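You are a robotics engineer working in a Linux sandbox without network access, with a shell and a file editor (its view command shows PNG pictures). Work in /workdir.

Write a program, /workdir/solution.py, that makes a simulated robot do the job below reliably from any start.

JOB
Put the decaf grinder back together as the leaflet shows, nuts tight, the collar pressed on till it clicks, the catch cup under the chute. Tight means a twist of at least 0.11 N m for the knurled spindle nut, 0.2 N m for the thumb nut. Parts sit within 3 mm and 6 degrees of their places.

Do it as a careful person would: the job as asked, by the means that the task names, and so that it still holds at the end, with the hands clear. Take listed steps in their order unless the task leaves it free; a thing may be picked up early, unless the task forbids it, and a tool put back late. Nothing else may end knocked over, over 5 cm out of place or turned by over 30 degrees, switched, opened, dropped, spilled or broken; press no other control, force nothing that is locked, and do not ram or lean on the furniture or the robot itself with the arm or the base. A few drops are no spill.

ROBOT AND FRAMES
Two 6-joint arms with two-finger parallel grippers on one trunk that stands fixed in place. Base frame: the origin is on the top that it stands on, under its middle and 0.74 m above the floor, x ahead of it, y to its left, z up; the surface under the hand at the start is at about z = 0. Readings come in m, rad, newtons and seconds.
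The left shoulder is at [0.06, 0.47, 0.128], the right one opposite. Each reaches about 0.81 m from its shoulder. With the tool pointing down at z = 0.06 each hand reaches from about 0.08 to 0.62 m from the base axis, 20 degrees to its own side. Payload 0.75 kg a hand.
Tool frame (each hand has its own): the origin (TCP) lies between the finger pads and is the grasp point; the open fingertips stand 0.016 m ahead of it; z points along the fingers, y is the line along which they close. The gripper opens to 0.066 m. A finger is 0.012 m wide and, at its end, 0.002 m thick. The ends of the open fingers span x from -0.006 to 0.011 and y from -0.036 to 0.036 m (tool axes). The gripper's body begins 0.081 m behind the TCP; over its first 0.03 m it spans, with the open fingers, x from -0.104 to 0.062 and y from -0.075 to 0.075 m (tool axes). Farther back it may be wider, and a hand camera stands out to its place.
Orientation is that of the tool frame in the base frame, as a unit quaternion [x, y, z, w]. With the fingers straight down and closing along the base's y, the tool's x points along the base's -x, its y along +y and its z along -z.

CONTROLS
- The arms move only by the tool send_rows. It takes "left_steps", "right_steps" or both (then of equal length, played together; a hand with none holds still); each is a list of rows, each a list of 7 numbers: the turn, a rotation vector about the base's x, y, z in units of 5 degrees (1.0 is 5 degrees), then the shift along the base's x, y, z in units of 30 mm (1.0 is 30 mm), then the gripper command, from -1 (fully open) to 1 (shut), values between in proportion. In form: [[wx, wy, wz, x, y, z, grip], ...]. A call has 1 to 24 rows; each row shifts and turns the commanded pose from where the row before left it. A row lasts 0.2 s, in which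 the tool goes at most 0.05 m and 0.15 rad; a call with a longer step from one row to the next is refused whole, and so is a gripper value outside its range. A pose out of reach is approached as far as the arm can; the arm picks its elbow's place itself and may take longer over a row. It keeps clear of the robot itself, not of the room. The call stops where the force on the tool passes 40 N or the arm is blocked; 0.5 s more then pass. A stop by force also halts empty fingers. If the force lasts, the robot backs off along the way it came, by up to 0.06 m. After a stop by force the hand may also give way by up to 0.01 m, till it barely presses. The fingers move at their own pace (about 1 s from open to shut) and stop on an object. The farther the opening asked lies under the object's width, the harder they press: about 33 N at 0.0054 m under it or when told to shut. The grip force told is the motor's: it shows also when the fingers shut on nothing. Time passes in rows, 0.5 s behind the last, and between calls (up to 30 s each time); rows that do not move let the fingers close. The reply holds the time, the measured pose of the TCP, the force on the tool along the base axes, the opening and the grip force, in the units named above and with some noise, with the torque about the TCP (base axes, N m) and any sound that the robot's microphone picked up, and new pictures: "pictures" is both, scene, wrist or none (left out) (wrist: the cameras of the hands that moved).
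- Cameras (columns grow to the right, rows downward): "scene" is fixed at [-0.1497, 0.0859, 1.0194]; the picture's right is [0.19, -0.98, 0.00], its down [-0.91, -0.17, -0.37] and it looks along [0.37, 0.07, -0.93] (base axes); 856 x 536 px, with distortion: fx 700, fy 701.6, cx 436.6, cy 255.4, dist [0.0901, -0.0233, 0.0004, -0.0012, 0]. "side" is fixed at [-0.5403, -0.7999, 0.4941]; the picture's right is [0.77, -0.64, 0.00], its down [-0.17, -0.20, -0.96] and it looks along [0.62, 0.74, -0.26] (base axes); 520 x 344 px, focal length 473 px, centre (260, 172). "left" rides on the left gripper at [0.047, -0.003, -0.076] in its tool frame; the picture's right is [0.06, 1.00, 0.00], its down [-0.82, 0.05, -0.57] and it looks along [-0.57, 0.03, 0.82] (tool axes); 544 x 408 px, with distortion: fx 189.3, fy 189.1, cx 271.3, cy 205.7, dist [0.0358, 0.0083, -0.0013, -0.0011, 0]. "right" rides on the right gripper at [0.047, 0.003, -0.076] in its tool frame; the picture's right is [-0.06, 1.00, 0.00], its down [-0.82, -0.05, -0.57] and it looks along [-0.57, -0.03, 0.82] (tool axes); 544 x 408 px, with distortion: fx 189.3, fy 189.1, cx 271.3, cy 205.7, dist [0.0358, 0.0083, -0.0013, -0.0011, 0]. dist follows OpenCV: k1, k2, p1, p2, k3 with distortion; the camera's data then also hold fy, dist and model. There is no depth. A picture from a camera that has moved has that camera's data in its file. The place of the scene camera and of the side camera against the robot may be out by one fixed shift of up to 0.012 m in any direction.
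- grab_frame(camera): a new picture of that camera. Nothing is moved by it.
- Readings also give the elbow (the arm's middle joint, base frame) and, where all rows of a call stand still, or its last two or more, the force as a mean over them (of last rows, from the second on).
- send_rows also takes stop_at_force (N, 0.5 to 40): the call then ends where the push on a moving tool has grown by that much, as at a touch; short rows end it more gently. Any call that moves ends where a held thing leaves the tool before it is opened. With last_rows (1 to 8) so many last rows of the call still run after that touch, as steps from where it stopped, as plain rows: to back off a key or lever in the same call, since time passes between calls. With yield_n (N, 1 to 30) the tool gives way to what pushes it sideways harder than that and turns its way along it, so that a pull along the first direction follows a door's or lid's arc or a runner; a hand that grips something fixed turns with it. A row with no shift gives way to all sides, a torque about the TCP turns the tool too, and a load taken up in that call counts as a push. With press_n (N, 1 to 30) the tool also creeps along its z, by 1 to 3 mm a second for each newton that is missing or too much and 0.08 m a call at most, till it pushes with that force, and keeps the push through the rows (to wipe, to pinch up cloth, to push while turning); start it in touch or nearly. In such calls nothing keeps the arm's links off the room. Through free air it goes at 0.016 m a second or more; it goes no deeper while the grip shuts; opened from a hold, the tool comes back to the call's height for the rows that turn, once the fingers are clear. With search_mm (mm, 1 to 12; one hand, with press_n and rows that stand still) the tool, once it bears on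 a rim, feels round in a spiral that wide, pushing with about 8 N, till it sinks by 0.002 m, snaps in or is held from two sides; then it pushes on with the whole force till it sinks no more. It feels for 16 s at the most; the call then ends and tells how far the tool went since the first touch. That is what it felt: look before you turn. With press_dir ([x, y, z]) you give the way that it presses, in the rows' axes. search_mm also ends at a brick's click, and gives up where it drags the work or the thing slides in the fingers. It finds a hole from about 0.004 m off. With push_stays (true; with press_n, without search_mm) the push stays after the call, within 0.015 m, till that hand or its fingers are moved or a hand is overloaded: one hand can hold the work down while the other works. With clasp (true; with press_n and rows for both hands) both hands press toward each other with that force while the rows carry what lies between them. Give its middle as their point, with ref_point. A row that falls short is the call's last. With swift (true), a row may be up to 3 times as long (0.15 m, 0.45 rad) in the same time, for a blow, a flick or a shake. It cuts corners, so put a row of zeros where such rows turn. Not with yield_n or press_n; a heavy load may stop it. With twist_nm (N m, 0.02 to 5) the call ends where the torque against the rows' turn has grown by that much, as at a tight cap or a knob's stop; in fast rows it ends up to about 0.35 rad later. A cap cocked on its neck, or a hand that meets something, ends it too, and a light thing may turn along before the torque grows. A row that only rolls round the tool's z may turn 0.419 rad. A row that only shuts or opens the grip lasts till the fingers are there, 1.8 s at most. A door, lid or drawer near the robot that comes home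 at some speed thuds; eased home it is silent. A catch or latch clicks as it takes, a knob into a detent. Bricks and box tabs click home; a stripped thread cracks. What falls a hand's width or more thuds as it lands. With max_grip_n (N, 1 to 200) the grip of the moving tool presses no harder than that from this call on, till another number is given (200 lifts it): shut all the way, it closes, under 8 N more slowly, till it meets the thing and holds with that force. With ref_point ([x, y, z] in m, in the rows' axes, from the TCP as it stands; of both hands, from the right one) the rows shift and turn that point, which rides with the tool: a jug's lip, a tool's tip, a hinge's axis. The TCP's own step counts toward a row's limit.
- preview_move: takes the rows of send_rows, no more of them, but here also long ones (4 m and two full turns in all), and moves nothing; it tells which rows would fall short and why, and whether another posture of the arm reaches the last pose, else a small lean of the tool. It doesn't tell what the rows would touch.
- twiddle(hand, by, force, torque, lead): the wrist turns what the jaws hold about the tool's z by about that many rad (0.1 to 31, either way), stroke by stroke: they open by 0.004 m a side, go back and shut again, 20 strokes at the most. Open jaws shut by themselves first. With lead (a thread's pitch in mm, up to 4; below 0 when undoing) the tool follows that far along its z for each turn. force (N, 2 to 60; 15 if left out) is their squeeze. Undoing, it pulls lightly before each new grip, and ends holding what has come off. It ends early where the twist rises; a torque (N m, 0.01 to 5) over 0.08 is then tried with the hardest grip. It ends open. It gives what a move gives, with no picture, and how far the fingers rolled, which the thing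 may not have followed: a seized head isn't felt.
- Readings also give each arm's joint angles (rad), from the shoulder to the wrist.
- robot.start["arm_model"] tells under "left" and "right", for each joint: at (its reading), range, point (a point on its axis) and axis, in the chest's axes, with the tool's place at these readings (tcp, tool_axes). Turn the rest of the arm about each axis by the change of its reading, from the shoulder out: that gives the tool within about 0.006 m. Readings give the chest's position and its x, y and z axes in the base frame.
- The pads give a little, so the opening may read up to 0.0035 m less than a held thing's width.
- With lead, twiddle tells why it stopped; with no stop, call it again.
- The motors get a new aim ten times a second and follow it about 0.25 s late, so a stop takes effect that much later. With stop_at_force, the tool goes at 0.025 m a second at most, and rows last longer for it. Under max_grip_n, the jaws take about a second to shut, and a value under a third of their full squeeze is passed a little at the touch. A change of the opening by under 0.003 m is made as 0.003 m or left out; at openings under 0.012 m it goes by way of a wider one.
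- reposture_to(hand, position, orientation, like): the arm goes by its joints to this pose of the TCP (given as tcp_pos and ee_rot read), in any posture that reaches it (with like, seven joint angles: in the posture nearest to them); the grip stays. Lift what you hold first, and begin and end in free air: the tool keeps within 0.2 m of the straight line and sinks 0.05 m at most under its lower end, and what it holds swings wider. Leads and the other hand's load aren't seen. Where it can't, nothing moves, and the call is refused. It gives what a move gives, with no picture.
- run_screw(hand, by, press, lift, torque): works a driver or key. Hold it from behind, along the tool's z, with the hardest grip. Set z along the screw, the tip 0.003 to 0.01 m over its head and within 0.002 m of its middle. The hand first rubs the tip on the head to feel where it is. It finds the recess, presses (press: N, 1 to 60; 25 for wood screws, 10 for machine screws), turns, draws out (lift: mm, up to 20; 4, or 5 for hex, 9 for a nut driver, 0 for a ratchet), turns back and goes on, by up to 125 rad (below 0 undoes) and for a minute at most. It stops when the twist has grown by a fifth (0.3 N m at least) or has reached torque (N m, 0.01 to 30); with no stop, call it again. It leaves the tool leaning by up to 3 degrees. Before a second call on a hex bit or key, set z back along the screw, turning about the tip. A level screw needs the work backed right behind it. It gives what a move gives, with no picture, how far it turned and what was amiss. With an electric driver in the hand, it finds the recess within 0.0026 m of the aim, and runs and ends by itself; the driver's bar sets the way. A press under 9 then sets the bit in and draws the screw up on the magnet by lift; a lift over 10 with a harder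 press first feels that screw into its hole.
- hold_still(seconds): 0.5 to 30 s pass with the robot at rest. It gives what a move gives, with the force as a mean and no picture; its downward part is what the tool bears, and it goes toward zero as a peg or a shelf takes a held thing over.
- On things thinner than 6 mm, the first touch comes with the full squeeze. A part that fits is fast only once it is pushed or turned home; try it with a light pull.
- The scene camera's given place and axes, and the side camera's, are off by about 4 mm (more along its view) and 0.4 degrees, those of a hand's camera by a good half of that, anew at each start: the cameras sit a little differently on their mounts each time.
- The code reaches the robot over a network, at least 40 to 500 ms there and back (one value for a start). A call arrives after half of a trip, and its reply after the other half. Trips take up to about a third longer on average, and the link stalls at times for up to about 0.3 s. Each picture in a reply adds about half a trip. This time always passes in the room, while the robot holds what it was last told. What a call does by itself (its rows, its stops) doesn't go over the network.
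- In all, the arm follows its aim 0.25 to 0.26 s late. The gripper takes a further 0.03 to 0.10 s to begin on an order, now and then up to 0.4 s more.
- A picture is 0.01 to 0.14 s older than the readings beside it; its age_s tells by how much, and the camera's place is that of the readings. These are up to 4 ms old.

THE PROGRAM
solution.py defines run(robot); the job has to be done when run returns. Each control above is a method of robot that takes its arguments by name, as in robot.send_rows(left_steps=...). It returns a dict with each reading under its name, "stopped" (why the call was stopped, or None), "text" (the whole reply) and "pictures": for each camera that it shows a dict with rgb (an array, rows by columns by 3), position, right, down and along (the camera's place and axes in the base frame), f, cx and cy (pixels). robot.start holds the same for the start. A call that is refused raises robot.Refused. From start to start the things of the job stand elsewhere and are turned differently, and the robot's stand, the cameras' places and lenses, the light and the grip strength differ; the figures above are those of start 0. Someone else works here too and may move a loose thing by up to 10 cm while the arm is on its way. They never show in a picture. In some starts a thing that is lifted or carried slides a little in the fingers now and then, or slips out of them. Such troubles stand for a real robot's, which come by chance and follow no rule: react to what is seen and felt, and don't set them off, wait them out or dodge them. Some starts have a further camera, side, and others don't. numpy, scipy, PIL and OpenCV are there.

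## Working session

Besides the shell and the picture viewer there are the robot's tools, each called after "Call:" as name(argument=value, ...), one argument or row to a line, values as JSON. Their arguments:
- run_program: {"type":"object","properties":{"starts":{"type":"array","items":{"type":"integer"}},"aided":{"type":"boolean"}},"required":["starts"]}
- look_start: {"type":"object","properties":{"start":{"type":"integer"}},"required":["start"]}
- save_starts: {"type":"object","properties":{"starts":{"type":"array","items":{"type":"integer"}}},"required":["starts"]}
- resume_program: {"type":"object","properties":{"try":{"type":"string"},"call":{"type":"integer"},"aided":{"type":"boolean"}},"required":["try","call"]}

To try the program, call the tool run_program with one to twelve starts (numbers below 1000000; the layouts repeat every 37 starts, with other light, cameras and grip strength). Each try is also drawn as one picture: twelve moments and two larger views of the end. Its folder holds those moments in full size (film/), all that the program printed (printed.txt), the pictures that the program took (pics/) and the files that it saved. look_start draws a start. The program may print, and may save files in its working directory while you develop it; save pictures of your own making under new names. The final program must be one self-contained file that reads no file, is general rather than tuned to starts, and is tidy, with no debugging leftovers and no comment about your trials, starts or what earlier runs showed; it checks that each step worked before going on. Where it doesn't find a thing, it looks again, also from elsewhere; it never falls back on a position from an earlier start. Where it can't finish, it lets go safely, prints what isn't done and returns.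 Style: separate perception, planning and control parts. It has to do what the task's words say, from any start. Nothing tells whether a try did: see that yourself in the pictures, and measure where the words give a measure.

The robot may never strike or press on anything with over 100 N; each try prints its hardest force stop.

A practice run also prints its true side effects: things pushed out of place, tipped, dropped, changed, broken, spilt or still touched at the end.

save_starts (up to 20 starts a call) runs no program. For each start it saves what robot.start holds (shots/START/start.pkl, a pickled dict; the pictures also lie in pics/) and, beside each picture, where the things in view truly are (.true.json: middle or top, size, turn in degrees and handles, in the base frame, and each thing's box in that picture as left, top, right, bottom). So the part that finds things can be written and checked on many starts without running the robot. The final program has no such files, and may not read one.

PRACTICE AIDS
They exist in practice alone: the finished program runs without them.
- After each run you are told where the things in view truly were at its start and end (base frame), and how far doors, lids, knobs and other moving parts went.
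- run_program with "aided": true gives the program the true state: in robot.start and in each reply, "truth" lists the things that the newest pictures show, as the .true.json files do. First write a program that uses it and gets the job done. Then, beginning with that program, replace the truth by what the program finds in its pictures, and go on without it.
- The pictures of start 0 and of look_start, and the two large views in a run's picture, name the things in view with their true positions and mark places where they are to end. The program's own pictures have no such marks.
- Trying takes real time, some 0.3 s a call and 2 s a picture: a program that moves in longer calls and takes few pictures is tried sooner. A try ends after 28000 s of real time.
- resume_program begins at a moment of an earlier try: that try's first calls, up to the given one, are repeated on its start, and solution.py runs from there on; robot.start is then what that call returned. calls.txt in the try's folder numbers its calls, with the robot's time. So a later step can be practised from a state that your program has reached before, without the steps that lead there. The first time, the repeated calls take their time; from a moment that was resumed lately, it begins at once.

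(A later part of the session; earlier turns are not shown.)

```bash
cd /workdir; cat src/d_fit.py src/e_survey.py
```

```text
# ======================================================================================================================
# Perception: pictures, and models fitted to their edges
# ======================================================================================================================

def sample(image, pixels):
    flat = pixels.reshape(len(pixels), -1, 2).astype(np.float32)
    values = cv2.remap(image, flat, None, cv2.INTER_LINEAR, borderMode=cv2.BORDER_REPLICATE)
    return values.reshape(pixels.shape[:-1] + image.shape[2:])


def given_pose(picture):
    axes = np.array([picture["right"], picture["down"], picture["along"]], float).T
    return pose(turn_of(axes), picture["position"])


class View:
    """One picture. Points are given in the camera's frame: right, down and along."""

    def __init__(self, picture, rig, posture):
        self.rig, self.posture = rig, posture
        self.image = cv2.GaussianBlur(np.asarray(picture["rgb"], np.float32), (0, 0), 0.6)
        self.focal = np.array([picture["f"], picture.get("fy", picture["f"])])
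        self.centre = np.array([picture["cx"], picture["cy"]])
        self.distortion = picture.get("dist", (0.0,) * 5)
        self.size = np.array(self.image.shape[1::-1])
        self.screens = []
        self._grain = {}

    @property
    def camera(self):
        return self.rig.camera(self.posture)[0]

    def project(self, points):
        depth = np.maximum(points[..., 2], 1e-3)
        x, y = np.clip(points[..., 0] / depth, -3, 3), np.clip(points[..., 1] / depth, -3, 3)
        k1, k2, p1, p2, k3 = self.distortion
        square = x * x + y * y
        radial = 1 + square * (k1 + square * (k2 + square * k3))
        return self.centre + self.focal * np.stack([x * radial + 2 * p1 * x * y + p2 * (square + 2 * x * x),
                                                    y * radial + p1 * (square + 2 * y * y) + 2 * p2 * x * y], axis=-1)

    def frames(self, pixels, border=4):
        return ((pixels > border) & (pixels < self.size - 1 - border)).all(axis=-1)

    def shows(self, points):
        """Which points lie in the picture and behind none of its screens (solids, with their poses)."""
        shown = self.frames(self.project(points)) & (points[:, 2] > 0.02)
        for solid, place in self.screens:
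            local = inverse(place)
            shown &= ~solid.hides(local[:3, 3], carry(local, points))
        return shown

    def grain(self, blur):
        """The direction of the edges round each pixel, as a vector at the doubled angle."""
        if not self._grain:
            right, down = (cv2.Sobel(self.image, cv2.CV_32F, k, 1 - k, scale=1 / 8) for k in (1, 0))
            xx, yy, xy = (right * right).sum(2), (down * down).sum(2), (right * down).sum(2)
            strength = np.sqrt(xx + yy) + 1e-3
            self._grain[0] = np.dstack([xx - yy, 2 * xy]) / (strength * (strength + 14))[..., None]
        if blur not in self._grain:
            self._grain[blur] = cv2.GaussianBlur(self._grain[0], (0, 0), blur)
        return self._grain[blur]

    def nearest_edges(self, pixels, normals, reach):
        """The offset along each normal to the strongest edge near by, and a weight for it."""
        steps = np.arange(-reach - 1, reach + 1.01, 0.25)
        lines = pixels[:, None] + steps[None, :, None] * normals[:, None]
        along = normals[:, None, ::-1] * [-0.7, 0.7]
        profile = sum(sample(self.image, lines + k * along) for k in (-1, 0, 1)) / 3
        contrast, steps = np.linalg.norm(profile[:, 6:] - profile[:, :-6], axis=2), steps[3:-3]
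        peaks = np.zeros_like(contrast)
        peaks[:, 1:-1] = (contrast[:, 1:-1] >= contrast[:, 2:]) & (contrast[:, 1:-1] > contrast[:, :-2])
        best = (contrast * peaks * np.exp(-0.5 * (steps / reach) ** 2)).argmax(axis=1).clip(1, len(steps) - 2)
        rows = np.arange(len(best))
        before, top, after = (contrast[rows, best + k] for k in (-1, 0, 1))
        offsets = steps[best] + 0.25 * np.clip(0.5 * (before - after) / np.minimum(before - 2 * top + after, -1e-6), -1, 1)
        return offsets, np.clip((top - 4) / 14, 0, 1) * peaks[rows, best]


class Outline:
    """The visible edge points of a shape at a pose in a view, and how a twist of the shape moves their pixels."""

    def __init__(self, view, shape, place):
        points, tangents = shape.edges(inverse(place)[:3, 3])
        shown = view.shows(carry(place, points))
        self.share = shown.mean()
        self.points, tangents = points[shown], tangents[shown]
        self.pixels = view.project(carry(place, self.points))
        slopes = np.stack([view.project(carry(place, self.points + 1e-5 * axis)) - self.pixels for axis in np.eye(3)], 2) / 1e-5
        along = np.einsum("nij,nj->ni", slopes, tangents)
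        self.normals = along[:, ::-1] * [-1, 1] / np.linalg.norm(along, axis=1, keepdims=True)
        self.motion = np.concatenate([np.cross(self.points[:, None], slopes), slopes], axis=2)
        self.outward_motion = np.einsum("ni,nij->nj", self.normals, self.motion)

    def support(self, view, twists, blur):
        """How well the picture's edges run along the outline after each of the twists."""
        pixels = self.pixels + (twists @ self.motion.reshape(-1, 6).T).reshape(len(twists), -1, 2)
        doubled = np.c_[self.normals[:, 0] ** 2 - self.normals[:, 1] ** 2, 2 * self.normals.prod(axis=1)]
        return sample(view.grain(blur), pixels).reshape(len(twists), -1) @ doubled.ravel() / len(doubled)


@dataclass
class Fit:
    """A shape's pose in the camera's frame, with what the edges alone tell about twists from there."""
    place: np.ndarray
    quality: float = 0.0
    share: float = 0.0
    information: np.ndarray = None
    pull: np.ndarray = None

    def measurement(self, jitter):
        """The twist that the edges tell, and its information once the covariance jitter is allowed for."""
        kept = np.linalg.inv(np.eye(6) + self.information @ jitter)
        information = kept @ self.information
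        return np.linalg.solve(information + np.eye(6), kept @ self.pull), information


def rough_fit(view, shape, guess, root):
    """Searches, on ever finer grids, those directions of doubt that move the outline by more than a pixel."""
    place, span = guess, None
    while True:
        outline = Outline(view, shape, place)
        if len(outline.points) < 12:
            return place
        if span is None:
            _, sizes, ways = np.linalg.svd(outline.outward_motion @ root / np.sqrt(len(outline.points)), full_matrices=False)
            span, ways = 3.2 * sizes, ways @ root.T / np.maximum(sizes, 1e-6)[:, None]
        step = 0.7
        while np.prod(2 * np.floor(span / step) + 1) > 6000:
            step *= 1.1
        grid = np.array(list(product(*[np.arange(-count, count + 1) * step for count in np.floor(span / step)])))
        place = place @ twisted(grid[outline.support(view, grid @ ways, round(0.8 * step, 1)).argmax()] @ ways)
        if step < 0.9:
            return place
        span = np.minimum(span, 1.8 * step)


def fit_shape(view, shape, guess, doubt):
    """Fits a shape's edges, from a guess of its pose and the covariance of a twist from that guess."""
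    place = rough_fit(view, shape, guess, np.linalg.cholesky(doubt))
    prior = np.zeros((7, 7))
    prior[:6, :6], prior[6, 6] = np.linalg.inv(doubt), 0.15 ** -2
    swell = 0.0
    for reach in (3.0, 2.0, 1.5, 1.5):
        outline = Outline(view, shape, place)
        if len(outline.points) < 12:
            return Fit(guess)
        offsets, trust = view.nearest_edges(outline.pixels, outline.normals, reach)
        slopes = np.c_[outline.outward_motion, np.ones(len(offsets))]
        so_far, step = np.r_[twist_between(guess, place), 0.0], np.r_[np.zeros(6), swell]
        for _ in range(4):
            misses = offsets - slopes @ step
            weights = trust / (1 + (4 * misses / reach) ** 2) / (0.2 * reach) ** 2
            normal = slopes.T @ (slopes * weights[:, None])
            step = np.linalg.solve(normal + prior, slopes.T @ (weights * offsets) - prior @ so_far)
        place, swell = place @ twisted(step[:6]), step[6]
    misses = offsets - slopes @ step
    pull = slopes.T @ (weights * misses) - prior[6] * swell
    shared = normal[:6, 6] / (normal[6, 6] + prior[6, 6])
    return Fit(place, np.mean(trust * (np.abs(misses) < 0.7)), outline.share,
               normal[:6, :6] - np.outer(shared, normal[6, :6]), pull[:6] - shared * pull[6])


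# ======================================================================================================================
# Perception: where the hands, cameras and things truly are
# ======================================================================================================================

class Unknowns:
    """Some numbers that the survey estimates, with a first guess and its standard deviations."""

    def __init__(self, guess, spread):
        self.guess, self.spread = np.array(guess, float), np.array(spread, float)
        self.value = self.guess.copy()


class ArmRig(Unknowns):
    """How an arm differs from its readings: joint offsets, a twist of its foot, and a twist of its camera."""

    def __init__(self, side):
        super().__init__(np.zeros(18), [0.015, 0.012, 0.015, 0.04, 0.04, 0.04, 0.006, 0.006, 0.001, 0.005, 0.005, 0.005,
                                        0.004, 0.004, 0.004, 0.0025, 0.0025, 0.0025])
        self.side = side

    def _foot(self):
        return pose(shift=SHOULDER[self.side]) @ twisted(self.value[6:12]) @ pose(shift=-SHOULDER[self.side])

    def mount(self):
        return camera_mount(self.side) @ twisted(self.value[12:])

    def tool(self, joints):
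        """The true tool pose at these readings."""
        return self._foot() @ forward(self.side, joints + self.value[:6])

    def joints(self, tool):
        """The readings at which the tool truly has this pose."""
        return backward(self.side, inverse(self._foot()) @ tool) - self.value[:6]

    def camera(self, joints):
        """The true camera pose, and the twist in its own axes that each unknown gives it."""
        tool, twists = joint_twists(self.side, joints + self.value[:6])
        mount = self.mount()
        from_foot = adjoint(inverse(tool @ mount) @ pose(shift=SHOULDER[self.side]))
        return self._foot() @ tool @ mount, np.c_[adjoint(inverse(mount)) @ twists, from_foot, np.eye(6)]


class FixedRig(Unknowns):
    """How a fixed camera differs from its given pose."""

    def __init__(self):
        super().__init__(np.zeros(6), [0.008] * 3 + [0.008] * 3)

    def camera(self, given):
        return given @ twisted(self.value), np.eye(6)


class Spot(Unknowns):
    """Where a thing stands on the table: x, y and yaw."""

    def __init__(self, x, y, yaw=0.0, spread=0.012, yaw_spread=0.06):
        super().__init__([x, y, yaw], [spread, spread, yaw_spread])

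    def pose(self):
        return upright(*self.value[:2], yaw=self.value[2])

    def slopes(self):
        slopes = np.zeros((6, 3))
        slopes[3:5, :2], slopes[2, 2] = self.pose()[:2, :2].T, 1.0
        return slopes


class Survey:
    """Robust least squares over everything that the cameras have measured."""
    JITTER = np.diag(np.square([0.0012] * 3 + [0.0002, 0.0002, 0.0004]))

    def __init__(self):
        self.sightings = []
        self.columns, self.covariance = {}, np.zeros((0, 0))

    def _enrol(self, unknowns):
        if unknowns not in self.columns:
            start = len(self.covariance)
            self.columns[unknowns] = slice(start, start + len(unknowns.value))
            self.covariance = np.pad(self.covariance, (0, len(unknowns.value)))
            self.covariance[start:, start:] = np.diag(unknowns.spread ** 2)

    def _expect(self, rig, posture, spot):
        """The pose of a spot (or, for None, of the tool) in a camera's frame, and its slopes to all unknowns."""
        slopes = np.zeros((6, len(self.covariance)))
        if spot is None:
            place, camera_slopes = inverse(rig.mount()), np.eye(6, 18, 12)
        else:
            camera, camera_slopes = rig.camera(posture)
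            place = inverse(camera) @ spot.pose()
            slopes[:, self.columns[spot]] = spot.slopes()
        slopes[:, self.columns[rig]] = -adjoint(inverse(place)) @ camera_slopes
        return place, slopes

    def _jitter(self, place):
        into_shape = adjoint(inverse(place))
        return into_shape @ self.JITTER @ into_shape.T

    def measure(self, view, shape, spot):
        """Fits a shape where the survey expects it."""
        for unknowns in (view.rig, spot):
            if unknowns is not None:
                self._enrol(unknowns)
        place, slopes = self._expect(view.rig, view.posture, spot)
        return fit_shape(view, shape, place, slopes @ self.covariance @ slopes.T + self._jitter(place))

    def add(self, view, spot, fit):
        seen, information = fit.measurement(self._jitter(fit.place))
        self.sightings.append((view.rig, view.posture, spot, fit.place, information, seen))
        self.solve()

    def solve(self):
        used = {unknowns for sighting in self.sightings for unknowns in (sighting[0], sighting[2])}
        self.columns, self.covariance = {}, np.zeros((0, 0))
        for unknowns in [item for sighting in self.sightings for item in (sighting[0], sighting[2]) if item in used - {None}]:
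            self._enrol(unknowns)
        prior = 1 / np.diag(self.covariance)
        for turn in range(4):
            normal = np.diag(prior)
            pull = prior * np.concatenate([unknowns.guess - unknowns.value for unknowns in self.columns])
            for age, (rig, posture, spot, measured, information, seen) in enumerate(self.sightings[::-1]):
                place, slopes = self._expect(rig, posture, spot)
                miss = seen - twist_between(measured, place)
                weight = 1.0 if age == turn == 0 else 1 / (1 + miss @ information @ miss / 25)
                normal += weight * slopes.T @ information @ slopes
                pull += weight * slopes.T @ information @ miss
            self.covariance = np.linalg.inv(normal)
            step = self.covariance @ pull
            for unknowns, columns in self.columns.items():
                unknowns.value += step[columns]
```

```bash
cd /workdir; cat src/g_bench.py src/k_plan.py
```

```text
# ======================================================================================================================
# Perception: what stands on the bench
# ======================================================================================================================

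GOOD_FIT, FAIR_FIT = 0.48, 0.35


@dataclass(eq=False)
class Thing:
    """A loose part on the table, and whether a hand's camera has measured it from near by."""
    kind: Kind
    spot: Spot
    measured: bool = False


class Bench:
    """What is known of the motor, the leaflet and the loose parts."""

    def __init__(self):
        self.survey = Survey()
        self.shape = Motor()
        self.motor = self.leaflet = None
        self.things, self.clutter, self.fitted = [], [], []

    def solids(self, without=None):
        placed = [(thing.kind.solids, thing.spot.pose()) for thing in self.things if thing is not without]
        if self.motor is not None:
            placed.append((self.shape.solids, self.motor.pose()))
            placed += [(step.kind.solids, self.motor.pose() @ step.at(step.seat)) for step in self.fitted]
        if self.leaflet is not None:
            placed.append(([Leaflet.solid], self.leaflet))
        return [solid.moved(place) for solids, place in placed for solid in solids] + self.clutter

    def sight_fingers(self, view, opening):
        """Tells the survey how a hand's camera sits over its fingers."""
        screens, view.screens = view.screens, []
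        fit = self.survey.measure(view, Fingers(opening), None)
        view.screens = screens
        if fit.quality > GOOD_FIT:
            self.survey.add(view, None, fit)

    def sight_motor(self, view):
        """Measures the motor. Returns its pose as this view has it, or None."""
        fit = self.survey.measure(view, self.shape, self.motor)
        if fit.quality < GOOD_FIT:
            return None
        self.survey.add(view, self.motor, fit)
        return view.camera @ self.survey.measure(view, self.shape, self.motor).place

    def motor_touched(self):
        self.motor = Spot(*self.motor.value, spread=0.002, yaw_spread=0.015)

    def sight_thing(self, view, thing):
        """Measures a loose part from near by. Tells whether it is there."""
        kind, (x, y, yaw) = thing.kind, thing.spot.value
        spots = [thing.spot]
        if not thing.measured:
            turns = np.arange(0, kind.period, 0.26) if kind is SWEEPER else [0.0]
            spots = [Spot(x, y, yaw + turn, spread=0.006, yaw_spread=0.08) for turn in turns]
        fit, spot = max(((self.survey.measure(view, kind, spot), spot) for spot in spots), key=lambda pair: pair[0].quality)
        if fit.quality < GOOD_FIT:
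            return False
        self.survey.add(view, spot, fit)
        thing.spot, thing.measured = spot, True
        return True

    def sight_load(self, view, kind, held):
        """The pose of a part in the fingers, which was held there; None if the picture does not show it so."""
        mount = view.rig.mount()
        from_pinch = adjoint(inverse(held) @ pose(shift=carry(held, [0, 0, (kind.tip + kind.height) / 2])))
        firm, slid = (from_pinch @ np.diag(np.square(spread)) @ from_pinch.T for spread in (
            [0.004, 0.01, 0.04, 0.0004, 0.0003, 0.0005], [0.005, 0.08, 0.06, 0.002, 0.0004, 0.004]))
        guess = inverse(mount) @ held
        fit = fit_shape(view, kind, guess, slid)
        if fit.quality < FAIR_FIT:
            return None
        ray = fit.place[:3, :3].T @ fit.place[:3, 3]
        jitter = np.diag(np.square([0.01, 0.01, 0.002, 0.00015, 0.00015, 0.00015]))
        jitter[3:, 3:] += 0.015 ** 2 * np.outer(ray, ray)
        seen, information = fit.measurement(jitter)
        miss = seen + twist_between(guess, fit.place)
        surprise = miss @ np.linalg.solve(np.eye(6) + information @ firm, information @ miss)
        doubt = firm if surprise < 20 else slid
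        self.last = fit.quality, surprise, twist_between(guess, fit.place)
        return held @ twisted(np.linalg.solve(np.linalg.inv(doubt) + information, information @ miss))

    def sight_fitted(self, view, step, motor):
        """How far a part is from its seat, as a shift in the motor's axes; None if the picture does not show it there."""
        guess = inverse(view.camera) @ motor @ step.at(step.seat)
        fits = [fit_shape(view, step.kind, guess @ upright(yaw=turn), np.diag(np.square([0.02, 0.02, 0.05, 0.001, 0.001, 0.002])))
                for turn in (np.arange(0, SWEEPER.period, 0.26) if step.kind is SWEEPER else [0.0])]
        fit = max(fits, key=lambda fit: fit.quality)
        self.last = fit.quality
        return twist_between(guess, fit.place)[3:] if fit.quality > FAIR_FIT else None


# ======================================================================================================================
# Planning: grasps, places to hand a part over, and routes
# ======================================================================================================================

class Room:
    """The solids that one arm has to keep clear of."""
    EASY = 0.015

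    def __init__(self, arm, solids):
        self.arm = arm
        self.normals = np.concatenate([solid.normals for solid in solids] + [[[0, 0, 1]]]).astype(np.float32)
        self.offsets = np.concatenate([solid.offsets for solid in solids] + [[0]]).astype(np.float32)
        self.firsts = np.cumsum([0] + [len(solid.offsets) for solid in solids])

    def gaps(self, joints, opening, cargo=None):
        """The gap that the arm leaves to each solid, and last to the table. Cargo is points in the tool frame."""
        tool = self.arm.rig.tool(joints)
        centres, radii = arm_balls(self.arm.side, joints, tool, opening)
        if cargo is not None:
            centres, radii = np.r_[centres, carry(tool, cargo)], np.r_[radii, np.zeros(len(cargo))]
        beyond = self.normals @ centres.T.astype(np.float32) + self.offsets[:, None]
        return (np.maximum.reduceat(beyond, self.firsts) - radii).min(axis=1)

    def cost(self, tools, opening):
        """How awkward these tool poses are; infinite if one of them is out of reach or not free."""
        total = 0.0
        for tool in tools:
            joints = self.arm.rig.joints(tool)
            room = joint_room(joints)
            if room < 0 or (gaps := self.gaps(joints, opening)).min() < 0:
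                return np.inf
            total += 2 * np.square(np.clip(1 - gaps / self.EASY, 0, 1)).sum() + 6 * max(0, 0.2 - room)
            total += 0.4 * abs(joints[3]) + 0.15 * abs(joints[5])
        return total / len(tools)

    def raised(self, joints, height):
        """The same posture with the tool at least this high, drawn in and turned up as far as the reach asks."""
        tool = self.arm.rig.tool(joints)
        if tool[2, 3] >= height:
            return joints
        inward = (SHOULDER[self.arm.side] - tool[:3, 3]) * [1, 1, 0]
        for share in np.arange(0, 0.6, 0.03):
            above = self.arm.rig.joints(pose(shift=share * inward) @ lifted(tool, height - tool[2, 3]))
            if above[2] > JOINTS_LOW[2] + 0.1:
                break
        above[5] = joints[5] + wrapped(above[5] - joints[5])
        return np.clip(above, JOINTS_LOW, JOINTS_HIGH)

    def route(self, goal, opening, cargo=None):
        """Close-set postures that lead to a tool pose, as low as they can with room to spare; else None."""
        start, end = self.arm.joints, self.arm.rig.joints(goal)
        ends = [(self.arm.rig.tool(joints)[:3, 3], self.gaps(joints, opening, cargo) - 2 * MM) for joints in (start, end)]
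        best, best_spare = None, -0.012
        for height in np.arange(0.06, 0.4, 0.03):
            stops = [start, self.raised(start, height), self.raised(end, height), end]
            course = np.concatenate([np.linspace(a, b, 2 + int(np.abs((b - a) * [1, 1, 1, .5, .5, .3]).max() / 0.04))[1:]
                                     for a, b in zip(stops, stops[1:])])
            spare = min(self._spare(joints, opening, cargo, ends) for joints in course)
            if spare >= 0:
                return course
            if spare > best_spare:
                best, best_spare = course, spare
        return best

    def _spare(self, joints, opening, cargo, ends):
        """By how much a posture on a route keeps its distance, which may be less near the route's ends."""
        place = self.arm.rig.tool(joints)[:3, 3]
        wanted = np.min([gaps + 0.15 * np.linalg.norm(place - end) for end, gaps in ends], axis=0)
        return (self.gaps(joints, opening, cargo) - np.minimum(wanted, 0.022)).min()


def open_width(kind):
    return min(kind.width + 0.016, FULL_OPENING)


def grasp_pose(kind, place, yaw, tilt):
    """The tool pose that takes a part standing at a place. A nut is taken on the axis that the wrist rolls about."""
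    low = kind.tip + abs(np.sin(tilt)) * (0.0067 if tilt > 0 else 0.0037)
    middle = (low + kind.height) / 2
    across = 0.0 if kind in (SPINDLE_NUT, THUMB_NUT) and not tilt else 2 * MM
    return pointing_down(carry(place, [0, 0, middle]), yaw, tilt) @ pose(shift=(-across, 0, (middle - low) / np.cos(tilt) - FINGERTIP))


def withdrawn(tool, height):
    """A tool pose drawn up by a height; a hand that leans forward is also drawn back."""
    back = -tool[:3, 2] * [1, 1, 0] * (0.8 if tool[2, 0] < 0 else 0.0)
    return pose(shift=height * (back + [0, 0, 1])) @ tool


def rise(kind):
    """How far above its grasp the hand waits to look at a part."""
    return kind.height - kind.tip + 0.03


def rest_pose(side):
    """Where an idle hand waits: drawn in, and high above all that stands on the bench."""
    yaw = 0.0 if side == "left" else 0.6
    return pointing_down(SHOULDER[side] * [1, 1, 0] + [0.2 * np.cos(yaw), 0.2 * np.sin(yaw), 0.27], yaw)


def tilt_cost(tilt):
    """A hand that leans forward sees its work at a flat angle."""
    return 2 * abs(tilt) + 12 * max(0.0, tilt - 0.2) ** 2


@dataclass
class Plan:
    """How an arm takes a part, and where it sets it down for the other if it cannot fit it itself."""
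    cost: float
    arm: object
    yaw: float
    tilt: float
    relay: np.ndarray = None


class Planner:
    YAWS = np.arange(-np.pi, np.pi, np.pi / 12)
    TILTS = (0.0, -0.2, 0.2, -0.4, 0.4, -0.6, 0.6, 0.75, 0.9)
    NUT_TILTS = (0.0, 0.12, 0.2, 0.3)

    def __init__(self, bench, arms):
        self.bench, self.arms = bench, arms

    def other(self, arm):
        return self.arms["left" if arm.side == "right" else "right"]

    def room(self, arm, without=None, other_rests=True):
        other = self.other(arm)
        tool = rest_pose(other.side) if other_rests else other.tool
        centres, radii = arm_balls(other.side, other.rig.joints(tool), tool, FULL_OPENING)
        bones = [Solid(corners(centre - radius, centre + radius)) for centre, radius in zip(centres, radii) if radius > 0.02]
        hand = Solid(corners((-0.105, -0.075, -0.15), (0.063, 0.075, FINGERTIP))).moved(tool)
        return Room(arm, [*self.bench.solids(without), *PLINTHS, TRUNK, *bones, hand])

    def grasps(self, room, kind, place, tilts):
        """All free grasps of a part at a place, the easiest first."""
        yaws = self.YAWS
        if kind is SWEEPER:
            yaws = heading(place[:, 0]) + np.arange(4) * np.pi / 2
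        elif kind is HOUSING:
            yaws = heading(place[:, 0]) + np.add.outer([0, np.pi], [-1.05, -0.8, -0.55, -0.3, 0.3, 0.55, 0.8, 1.05]).ravel()
        plans = []
        for yaw, tilt in product(yaws, tilts):
            tool = grasp_pose(kind, place, yaw, tilt)
            cost = room.cost([tool, withdrawn(tool, rise(kind))], open_width(kind)) + tilt_cost(tilt)
            if cost < np.inf:
                plans.append(Plan(cost, room.arm, yaw, tilt))
        return sorted(plans, key=lambda plan: plan.cost)

    def placing(self, room, kind, held, path, keyed=False):
        """The cost of the easiest way to bring a held part along a path of poses, and the part's turn for it."""
        turns = np.array([0, np.pi]) if keyed else self.YAWS
        costs = [room.cost([place @ upright(yaw=turn) @ inverse(held) for place in path[::-1]], release_width(kind))
                 for turn in turns]
        return min(costs), turns[np.argmin(costs)]

    def fitting(self, room, step, held):
        path = [self.bench.motor.pose() @ place for place in step.path()]
        return self.placing(room, step.kind, held, path, step.kind is HOUSING)

    def _direct(self, room, step, place):
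        """Plans by which one arm takes a part from a place and fits it."""
        kind, known, plans = step.kind, {}, []
        for plan in self.grasps(room, kind, place, self.NUT_TILTS if isinstance(step, Screwing) else self.TILTS):
            key = (plan.tilt, plan.yaw if kind is HOUSING else None)
            if key not in known:
                known[key] = self.fitting(room, step, inverse(grasp_pose(kind, place, plan.yaw, plan.tilt)) @ place)[0]
            plan.cost += known[key] + (8 if plan.tilt and isinstance(step, Screwing) else 0.5 * tilt_cost(plan.tilt))
            if plan.cost < np.inf:
                plans.append(plan)
        return plans

    def _relays(self, rooms, fitters, step, thing):
        """Plans by which an arm moves a part to a free place from where one of the fitters can go on."""
        kind, place, plans = step.kind, thing.spot.pose(), []
        for room in rooms:
            grasps = self.grasps(room, kind, place, self.TILTS)[:40]
            firsts = list({plan.tilt: plan for plan in grasps[::-1]}.values())[::-1][:3]
            for spot in self._free_places(room, kind)[:12] if grasps else []:
                spot = spot @ upright(yaw=thing.spot.value[2])
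                costs = [self.placing(room, kind, inverse(grasp_pose(kind, place, plan.yaw, plan.tilt)) @ place,
                                      [lifted(spot, HOVER), spot])[0] for plan in firsts]
                if min(costs) == np.inf or not (onward := [plan for fitter in fitters for plan in self._direct(fitter, step, spot)]):
                    continue
                rest = dict(zip([plan.tilt for plan in firsts], np.array(costs) + min(plan.cost for plan in onward)))
                plans += [Plan(plan.cost + rest[plan.tilt] + 1, plan.arm, plan.yaw, plan.tilt, spot)
                          for plan in grasps if rest.get(plan.tilt, np.inf) < np.inf]
                break
        return plans

    def _free_places(self, room, kind):
        """Bare places on the table, first those that are roomy and in easy reach of this arm and the left one."""
        points = np.array(list(product(np.arange(0.08, 0.5, 0.015), np.arange(-0.2, 0.5, 0.015), [0.005])))
        gaps = np.maximum.reduceat(room.normals @ points.T + room.offsets[:, None], room.firsts)[:-1].min(axis=0)
        gaps -= max(np.hypot(*solid.points[:, :2].T).max() for solid in kind.solids)
        reaches = np.array([np.linalg.norm((points - SHOULDER[side])[:, :2], axis=1) for side in (room.arm.side, "left")])
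        strain = (np.maximum(reaches - 0.47, 0) + np.maximum(0.3 - reaches, 0)).sum(axis=0) - np.minimum(gaps, 0.06)
        places = []
        for point in points[[k for k in np.argsort(strain) if gaps[k] > 0.018]]:
            if all(gap(point, other) > 0.04 for other in places):
                places.append(point)
        return [upright(*point[:2]) for point in places]

    def arc(self, room, step, tilt):
        """The yaws, clockwise, of the longest stroke that a hand with this tilt can give a nut on its post."""
        place = self.bench.motor.pose() @ step.at(step.seat + step.LIFT)
        ahead = heading(place[:3, 3] - SHOULDER[room.arm.side])
        runs = [[]]
        for yaw in ahead + np.arange(2.7, -2.71, -0.1):
            tool = grasp_pose(step.kind, place, yaw, tilt)
            if room.cost([tool, lifted(tool, step.start - step.seat)], release_width(step.kind)) < np.inf:
                runs[-1].append(yaw)
            else:
                runs.append([])
        return max(runs, key=len)

    def lookout(self, room, place, yaw, tilt):
        """A free tool pose at a place, or drawn in from it as far as needed; else None."""
        inward = (SHOULDER[room.arm.side] - place) * [1, 1, 0]
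        for share in np.arange(0, 0.6, 0.03):
            tool = pointing_down(place + share * inward, yaw, tilt)
            if room.cost([tool], FULL_OPENING) < 1.2 and room.gaps(room.arm.rig.joints(tool), FULL_OPENING).min() > 0.03:
                return tool
        return None

    def plans(self, step, thing):
        """All ways to get a part to its place, the easiest first."""
        rooms = [self.room(self.arms[side], thing) for side in SIDES]
        fitters = rooms if isinstance(step, Sliding) else rooms[:1]
        plans = [plan for room in fitters for plan in self._direct(room, step, thing.spot.pose())]
        if min((plan.cost for plan in plans), default=np.inf) > 5:
            plans += self._relays(rooms, fitters, step, thing)
        return sorted(plans, key=lambda plan: plan.cost)


def release_width(kind):
    return min(kind.width + 0.01, FULL_OPENING)
```

```bash
cd /workdir; cat src/m_arm.py
```

```text
# ======================================================================================================================
# Control: one arm
# ======================================================================================================================

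class Lag:
    """Kalman filters, one to a joint, for how far an aim must lead the joint: a sag, plus play in the way it turns.

    Both have a fixed part, and a part that grows with the lever of the hand's weight about that joint.
    """
    FIRST = np.array([[0, 0, 2.5, 0], [9, 85, 2, 39], [0, 0, 6, 0], [0, 0, 2.5, 0], [-4, 0, 3.5, 0], [0, 0, 3, 0]]) * 1e-3
    SPREAD = np.array([[2, 0, 1, 0], [8, 20, 3, 8], [8, 30, 2, 5], [2, 30, 1, 0], [4, 30, 1, 5], [2, 0, 1, 0]]) * 1e-3
    SCATTER = 0.002

    def __init__(self, side):
        self.side = side
        self.state = self.FIRST.copy()
        self.doubt = np.array([np.diag(spread ** 2) for spread in self.SPREAD])

    def _terms(self, joints, way):
        tool, twists = joint_twists(self.side, joints)
        levers = tool[2, :3] @ (twists[3:] + np.cross(twists[:3].T, [0, 0, -HAND / 2]).T)
        return np.c_[np.ones(6), levers, way, way * np.abs(levers)]

    def lead(self, joints, way):
        return (self._terms(joints, way) * self.state).sum(axis=1)

    def learn(self, joints, way, lead, known, travel):
        self.doubt[:, 0, 0] += (0.0007 + min(0.01 * travel, 0.003)) ** 2
        self.doubt[:, 2, 2] += (self.SPREAD[:, 2] * min(0.03 + 0.4 * travel, 0.3)) ** 2
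        for joint, terms in enumerate(self._terms(joints, way)):
            variance = terms @ self.doubt[joint] @ terms + self.SCATTER ** 2
            surprise = lead[joint] - terms @ self.state[joint]
            if known[joint]:
                gain = self.doubt[joint] @ terms / variance
                self.state[joint] += gain * surprise
                self.doubt[joint] -= np.outer(gain, terms @ self.doubt[joint])


class Arm:
    """Moves one arm to true poses. Its joints stick, so each command leads its joint in the way that it is to turn."""
    ROW_SHIFT, ROW_TURN = 0.04, 0.125
    LEVERS = np.array([0.04, 0.04, 0.02, 1.0, 1.0, 0.5])
    WORTH_TURNING_BACK = np.array([0.0, 0.003, 0.003, 0.0, 0.0, 0.0])

    def __init__(self, robot, side):
        self.robot, self.side, self.rig, self.lag = robot, side, ArmRig(side), Lag(side)
        self.sounds = []
        self._read(robot.start)
        self.aim, self.way, self.anchored = self.joints.copy(), np.zeros(6), False
        self.grip = 1 - 2 * self.opening / FULL_OPENING
        self.camera_offset = self.reading[:3, 3] - self._tool_in(robot.start["pictures"][side])[:3, 3]

    def _read(self, reply):
        self.reply = reply
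        self.reading = pose(Rotation.from_quat(reply[self.side + "_ee_rot"]).as_rotvec(), reply[self.side + "_tcp_pos"])
        self.joints = backward(self.side, self.reading)
        self.opening = reply[self.side + "_opening"]
        self.force = np.array(reply[self.side + "_wrist_force"])
        self.twist = self.reading[:3, 2] @ reply[self.side + "_wrist_torque"]
        self.sounds += [line for line in reply["text"].splitlines() if "click" in line.lower()]

    def _tool_in(self, picture):
        return given_pose(picture) @ inverse(camera_mount(self.side))

    @property
    def tool(self):
        return self.rig.tool(self.joints)

    def view(self):
        picture = self.robot.grab_frame(camera=self.side)["pictures"][self.side]
        self.joints = backward(self.side, pose(shift=self.camera_offset) @ self._tool_in(picture))
        view = View(picture, self.rig, self.joints)
        view.screens = [(FINGER_SOLID, inverse(self.rig.mount()) @ frame) for frame in finger_poses(self.opening)]
        return view

    def _rows(self, aims):
        rows, last = [], forward(self.side, self.aim)
        for aim in aims:
            now = forward(self.side, aim)
            turn, shift = turn_of(now[:3, :3] @ last[:3, :3].T), now[:3, 3] - last[:3, 3]
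            count = 1 + int(max(np.linalg.norm(turn) / 0.148, np.linalg.norm(shift) / 0.049))
            rows += [[*map(float, np.r_[turn / np.radians(5), shift / 0.03] / count), float(self.grip)]] * count
            last = now
        return rows

    def send(self, aims, **options):
        """Sends joint aims, one to a row. Returns why the robot stopped short, if it did."""
        rows = self._rows(aims)
        for first in range(0, len(rows), 24):
            self._read(self.robot.send_rows(**{self.side + "_steps": rows[first:first + 24]}, pictures="none", **options))
            if stopped := self.reply["stopped"]:
                self.anchor()
                return stopped
        self.aim = np.array(aims[-1])
        return None

    def anchor(self):
        """Rows only shift the robot's aim; this sets it outright, to where it holds the arm as it stands."""
        self.way = np.zeros(6)
        self.aim = self.joints + self.lag.lead(self.joints, self.way)
        tool = forward(self.side, self.aim)
        try:
            self._read(self.robot.reposture_to(hand=self.side, position=tool[:3, 3].tolist(),
                                               orientation=Rotation.from_matrix(tool[:3, :3]).as_quat().tolist(),
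                                               like=self.reply[self.side + "_joint angles"]))
            self.anchored = True
        except self.robot.Refused:
            self.anchored = False

    def can_reach(self, tools):
        """Whether the robot would let the arm take these true poses."""
        poses = [forward(self.side, joints) for joints in [self.aim, *map(self.rig.joints, tools)]]
        rows = [[*map(float, np.r_[turn_of(b[:3, :3] @ a[:3, :3].T) / np.radians(5), (b - a)[:3, 3] / 0.03]), float(self.grip)]
                for a, b in zip(poses, poses[1:])]
        return "every row is in reach" in self.robot.preview_move(**{self.side + "_steps": rows})["text"]

    def follow(self, course, learn=True, **options):
        """Goes through joint readings, one to a row. With learn, the arm must end in free air."""
        start, rest, run = self.joints, self.joints, np.zeros(6)
        aims, aim = [], self.aim
        for joints in course:
            turning = np.abs(joints - rest) > np.where((joints - rest) * self.way < 0, 8e-4, 1e-6)
            way = np.where(turning, np.sign(joints - rest), self.way)
            if not aims and (way != self.way).any():
                aims.append(np.where(way != self.way, rest + self.lag.lead(rest, way), aim))
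            run = np.where(way == self.way, run, 0) + np.abs(joints - rest) * turning
            self.way, rest = way, np.where(turning, joints, rest)
            aim = np.where(turning, joints + self.lag.lead(joints, way), aim)
            aims.append(aim)
        stopped = self.send(aims, **options)
        if learn and self.anchored and not stopped:
            self.lag.learn(self.joints, self.way, self.aim - self.joints, run > 8e-4, np.abs(self.joints - start).max())
        return stopped

    def travel(self, course, pace=1.0, **options):
        """Goes through close-set joint readings at a share of full speed, easing in and out."""
        course = np.array([self.joints, *course])
        tools = [forward(self.side, joints) for joints in course]
        steps = np.array([twist_between(*pair) for pair in zip(tools, tools[1:])])
        lengths = np.maximum(np.linalg.norm(steps[:, :3], axis=1) / self.ROW_TURN, np.linalg.norm(steps[:, 3:], axis=1) / self.ROW_SHIFT)
        marks = np.r_[0, np.cumsum(lengths / pace + 1e-9)]
        stations = [marks[-1]]
        while (stride := min(1, 0.12 + 0.8 * (marks[-1] - stations[-1]), 0.4 + 0.4 * stations[-1])) < stations[-1]:
            stations.append(stations[-1] - stride)
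        return self.follow(np.array([np.interp(stations[::-1], marks, column) for column in course.T]).T, **options)

    def glide(self, tool, pace=0.5, **options):
        """Goes straight to a true pose."""
        start = self.tool
        twist = twist_between(start, tool)
        return self.travel([self.rig.joints(start @ twisted(share * twist)) for share in np.linspace(0, 1, 11)[1:]], pace, **options)

    def miss(self, tool):
        return np.linalg.norm(twist_between(self.tool, tool) * self.LEVERS)

    def step(self, tool, **options):
        """A short move to a true pose. The sticky joints turn back only where the others cannot make up for them."""
        twists = joint_twists(self.side, self.joints + self.rig.value[:6])[1] * self.LEVERS[:, None]
        miss = twist_between(self.tool, tool) * self.LEVERS
        change = self.rig.joints(tool) - self.joints
        free = (change * self.way >= 0) | (np.abs(change) > self.WORTH_TURNING_BACK)
        if not free.all():
            change = np.where(free, change, 0)
            change[free] += np.linalg.lstsq(twists[:, free], miss - twists @ change, rcond=None)[0]
        shares = np.linspace(0, 1, 3 + int(np.linalg.norm(miss) / 0.003))[1:]
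        return self.follow([self.joints + change * share for share in shares], **options)

    def sink_to(self, tool, tolerance=0.0006, slack=0.0015, tries=9):
        """Comes down to a true pose in ever shorter steps, which trim the rest. It may end too low by slack."""
        for _ in range(tries):
            above = self.tool[2, 3] - tool[2, 3]
            if -slack < above < 0.6 * slack and self.miss(lifted(tool, above)) < tolerance:
                break
            self.step(lifted(tool, 0.3 * above if above > 0.003 else above if -slack < above < 0 else 0.0))
        return self.miss(tool)

    def feel(self, tool, stride=0.002, give=0.0025, most=30.0):
        """Goes to a pose in short steps, till the tool stays behind by give or pushes hard. Tells if it got there."""
        shift = tool[:3, 3] - self.tool[:3, 3]
        length = np.linalg.norm(shift)
        lags = [0.0]
        for left in np.arange(length - stride, -stride, -stride).clip(0):
            goal = pose(shift=-shift * left / length) @ tool
            stopped = self.step(goal, learn=False)
            lags.append((goal[:3, 3] - self.tool[:3, 3]) @ shift / length)
            if stopped or -self.force @ shift / length > most or lags[-1] > give and lags[-2] > give - 0.9 * stride:
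                return False
        return True

    def roll(self, angle, **options):
        """Turns the last joint alone, to this reading."""
        rolls = np.linspace(self.aim[5], angle, 2 + int(abs(angle - self.aim[5]) / 0.145))[1:]
        self.way[5] = np.sign(angle - self.aim[5])
        return self.send([np.r_[self.aim[:5], roll] for roll in rolls], **options)

    def open_to(self, opening):
        self.grip = float(np.clip(1 - 2 * opening / FULL_OPENING, -1, 1))
        self.send([self.aim])
```

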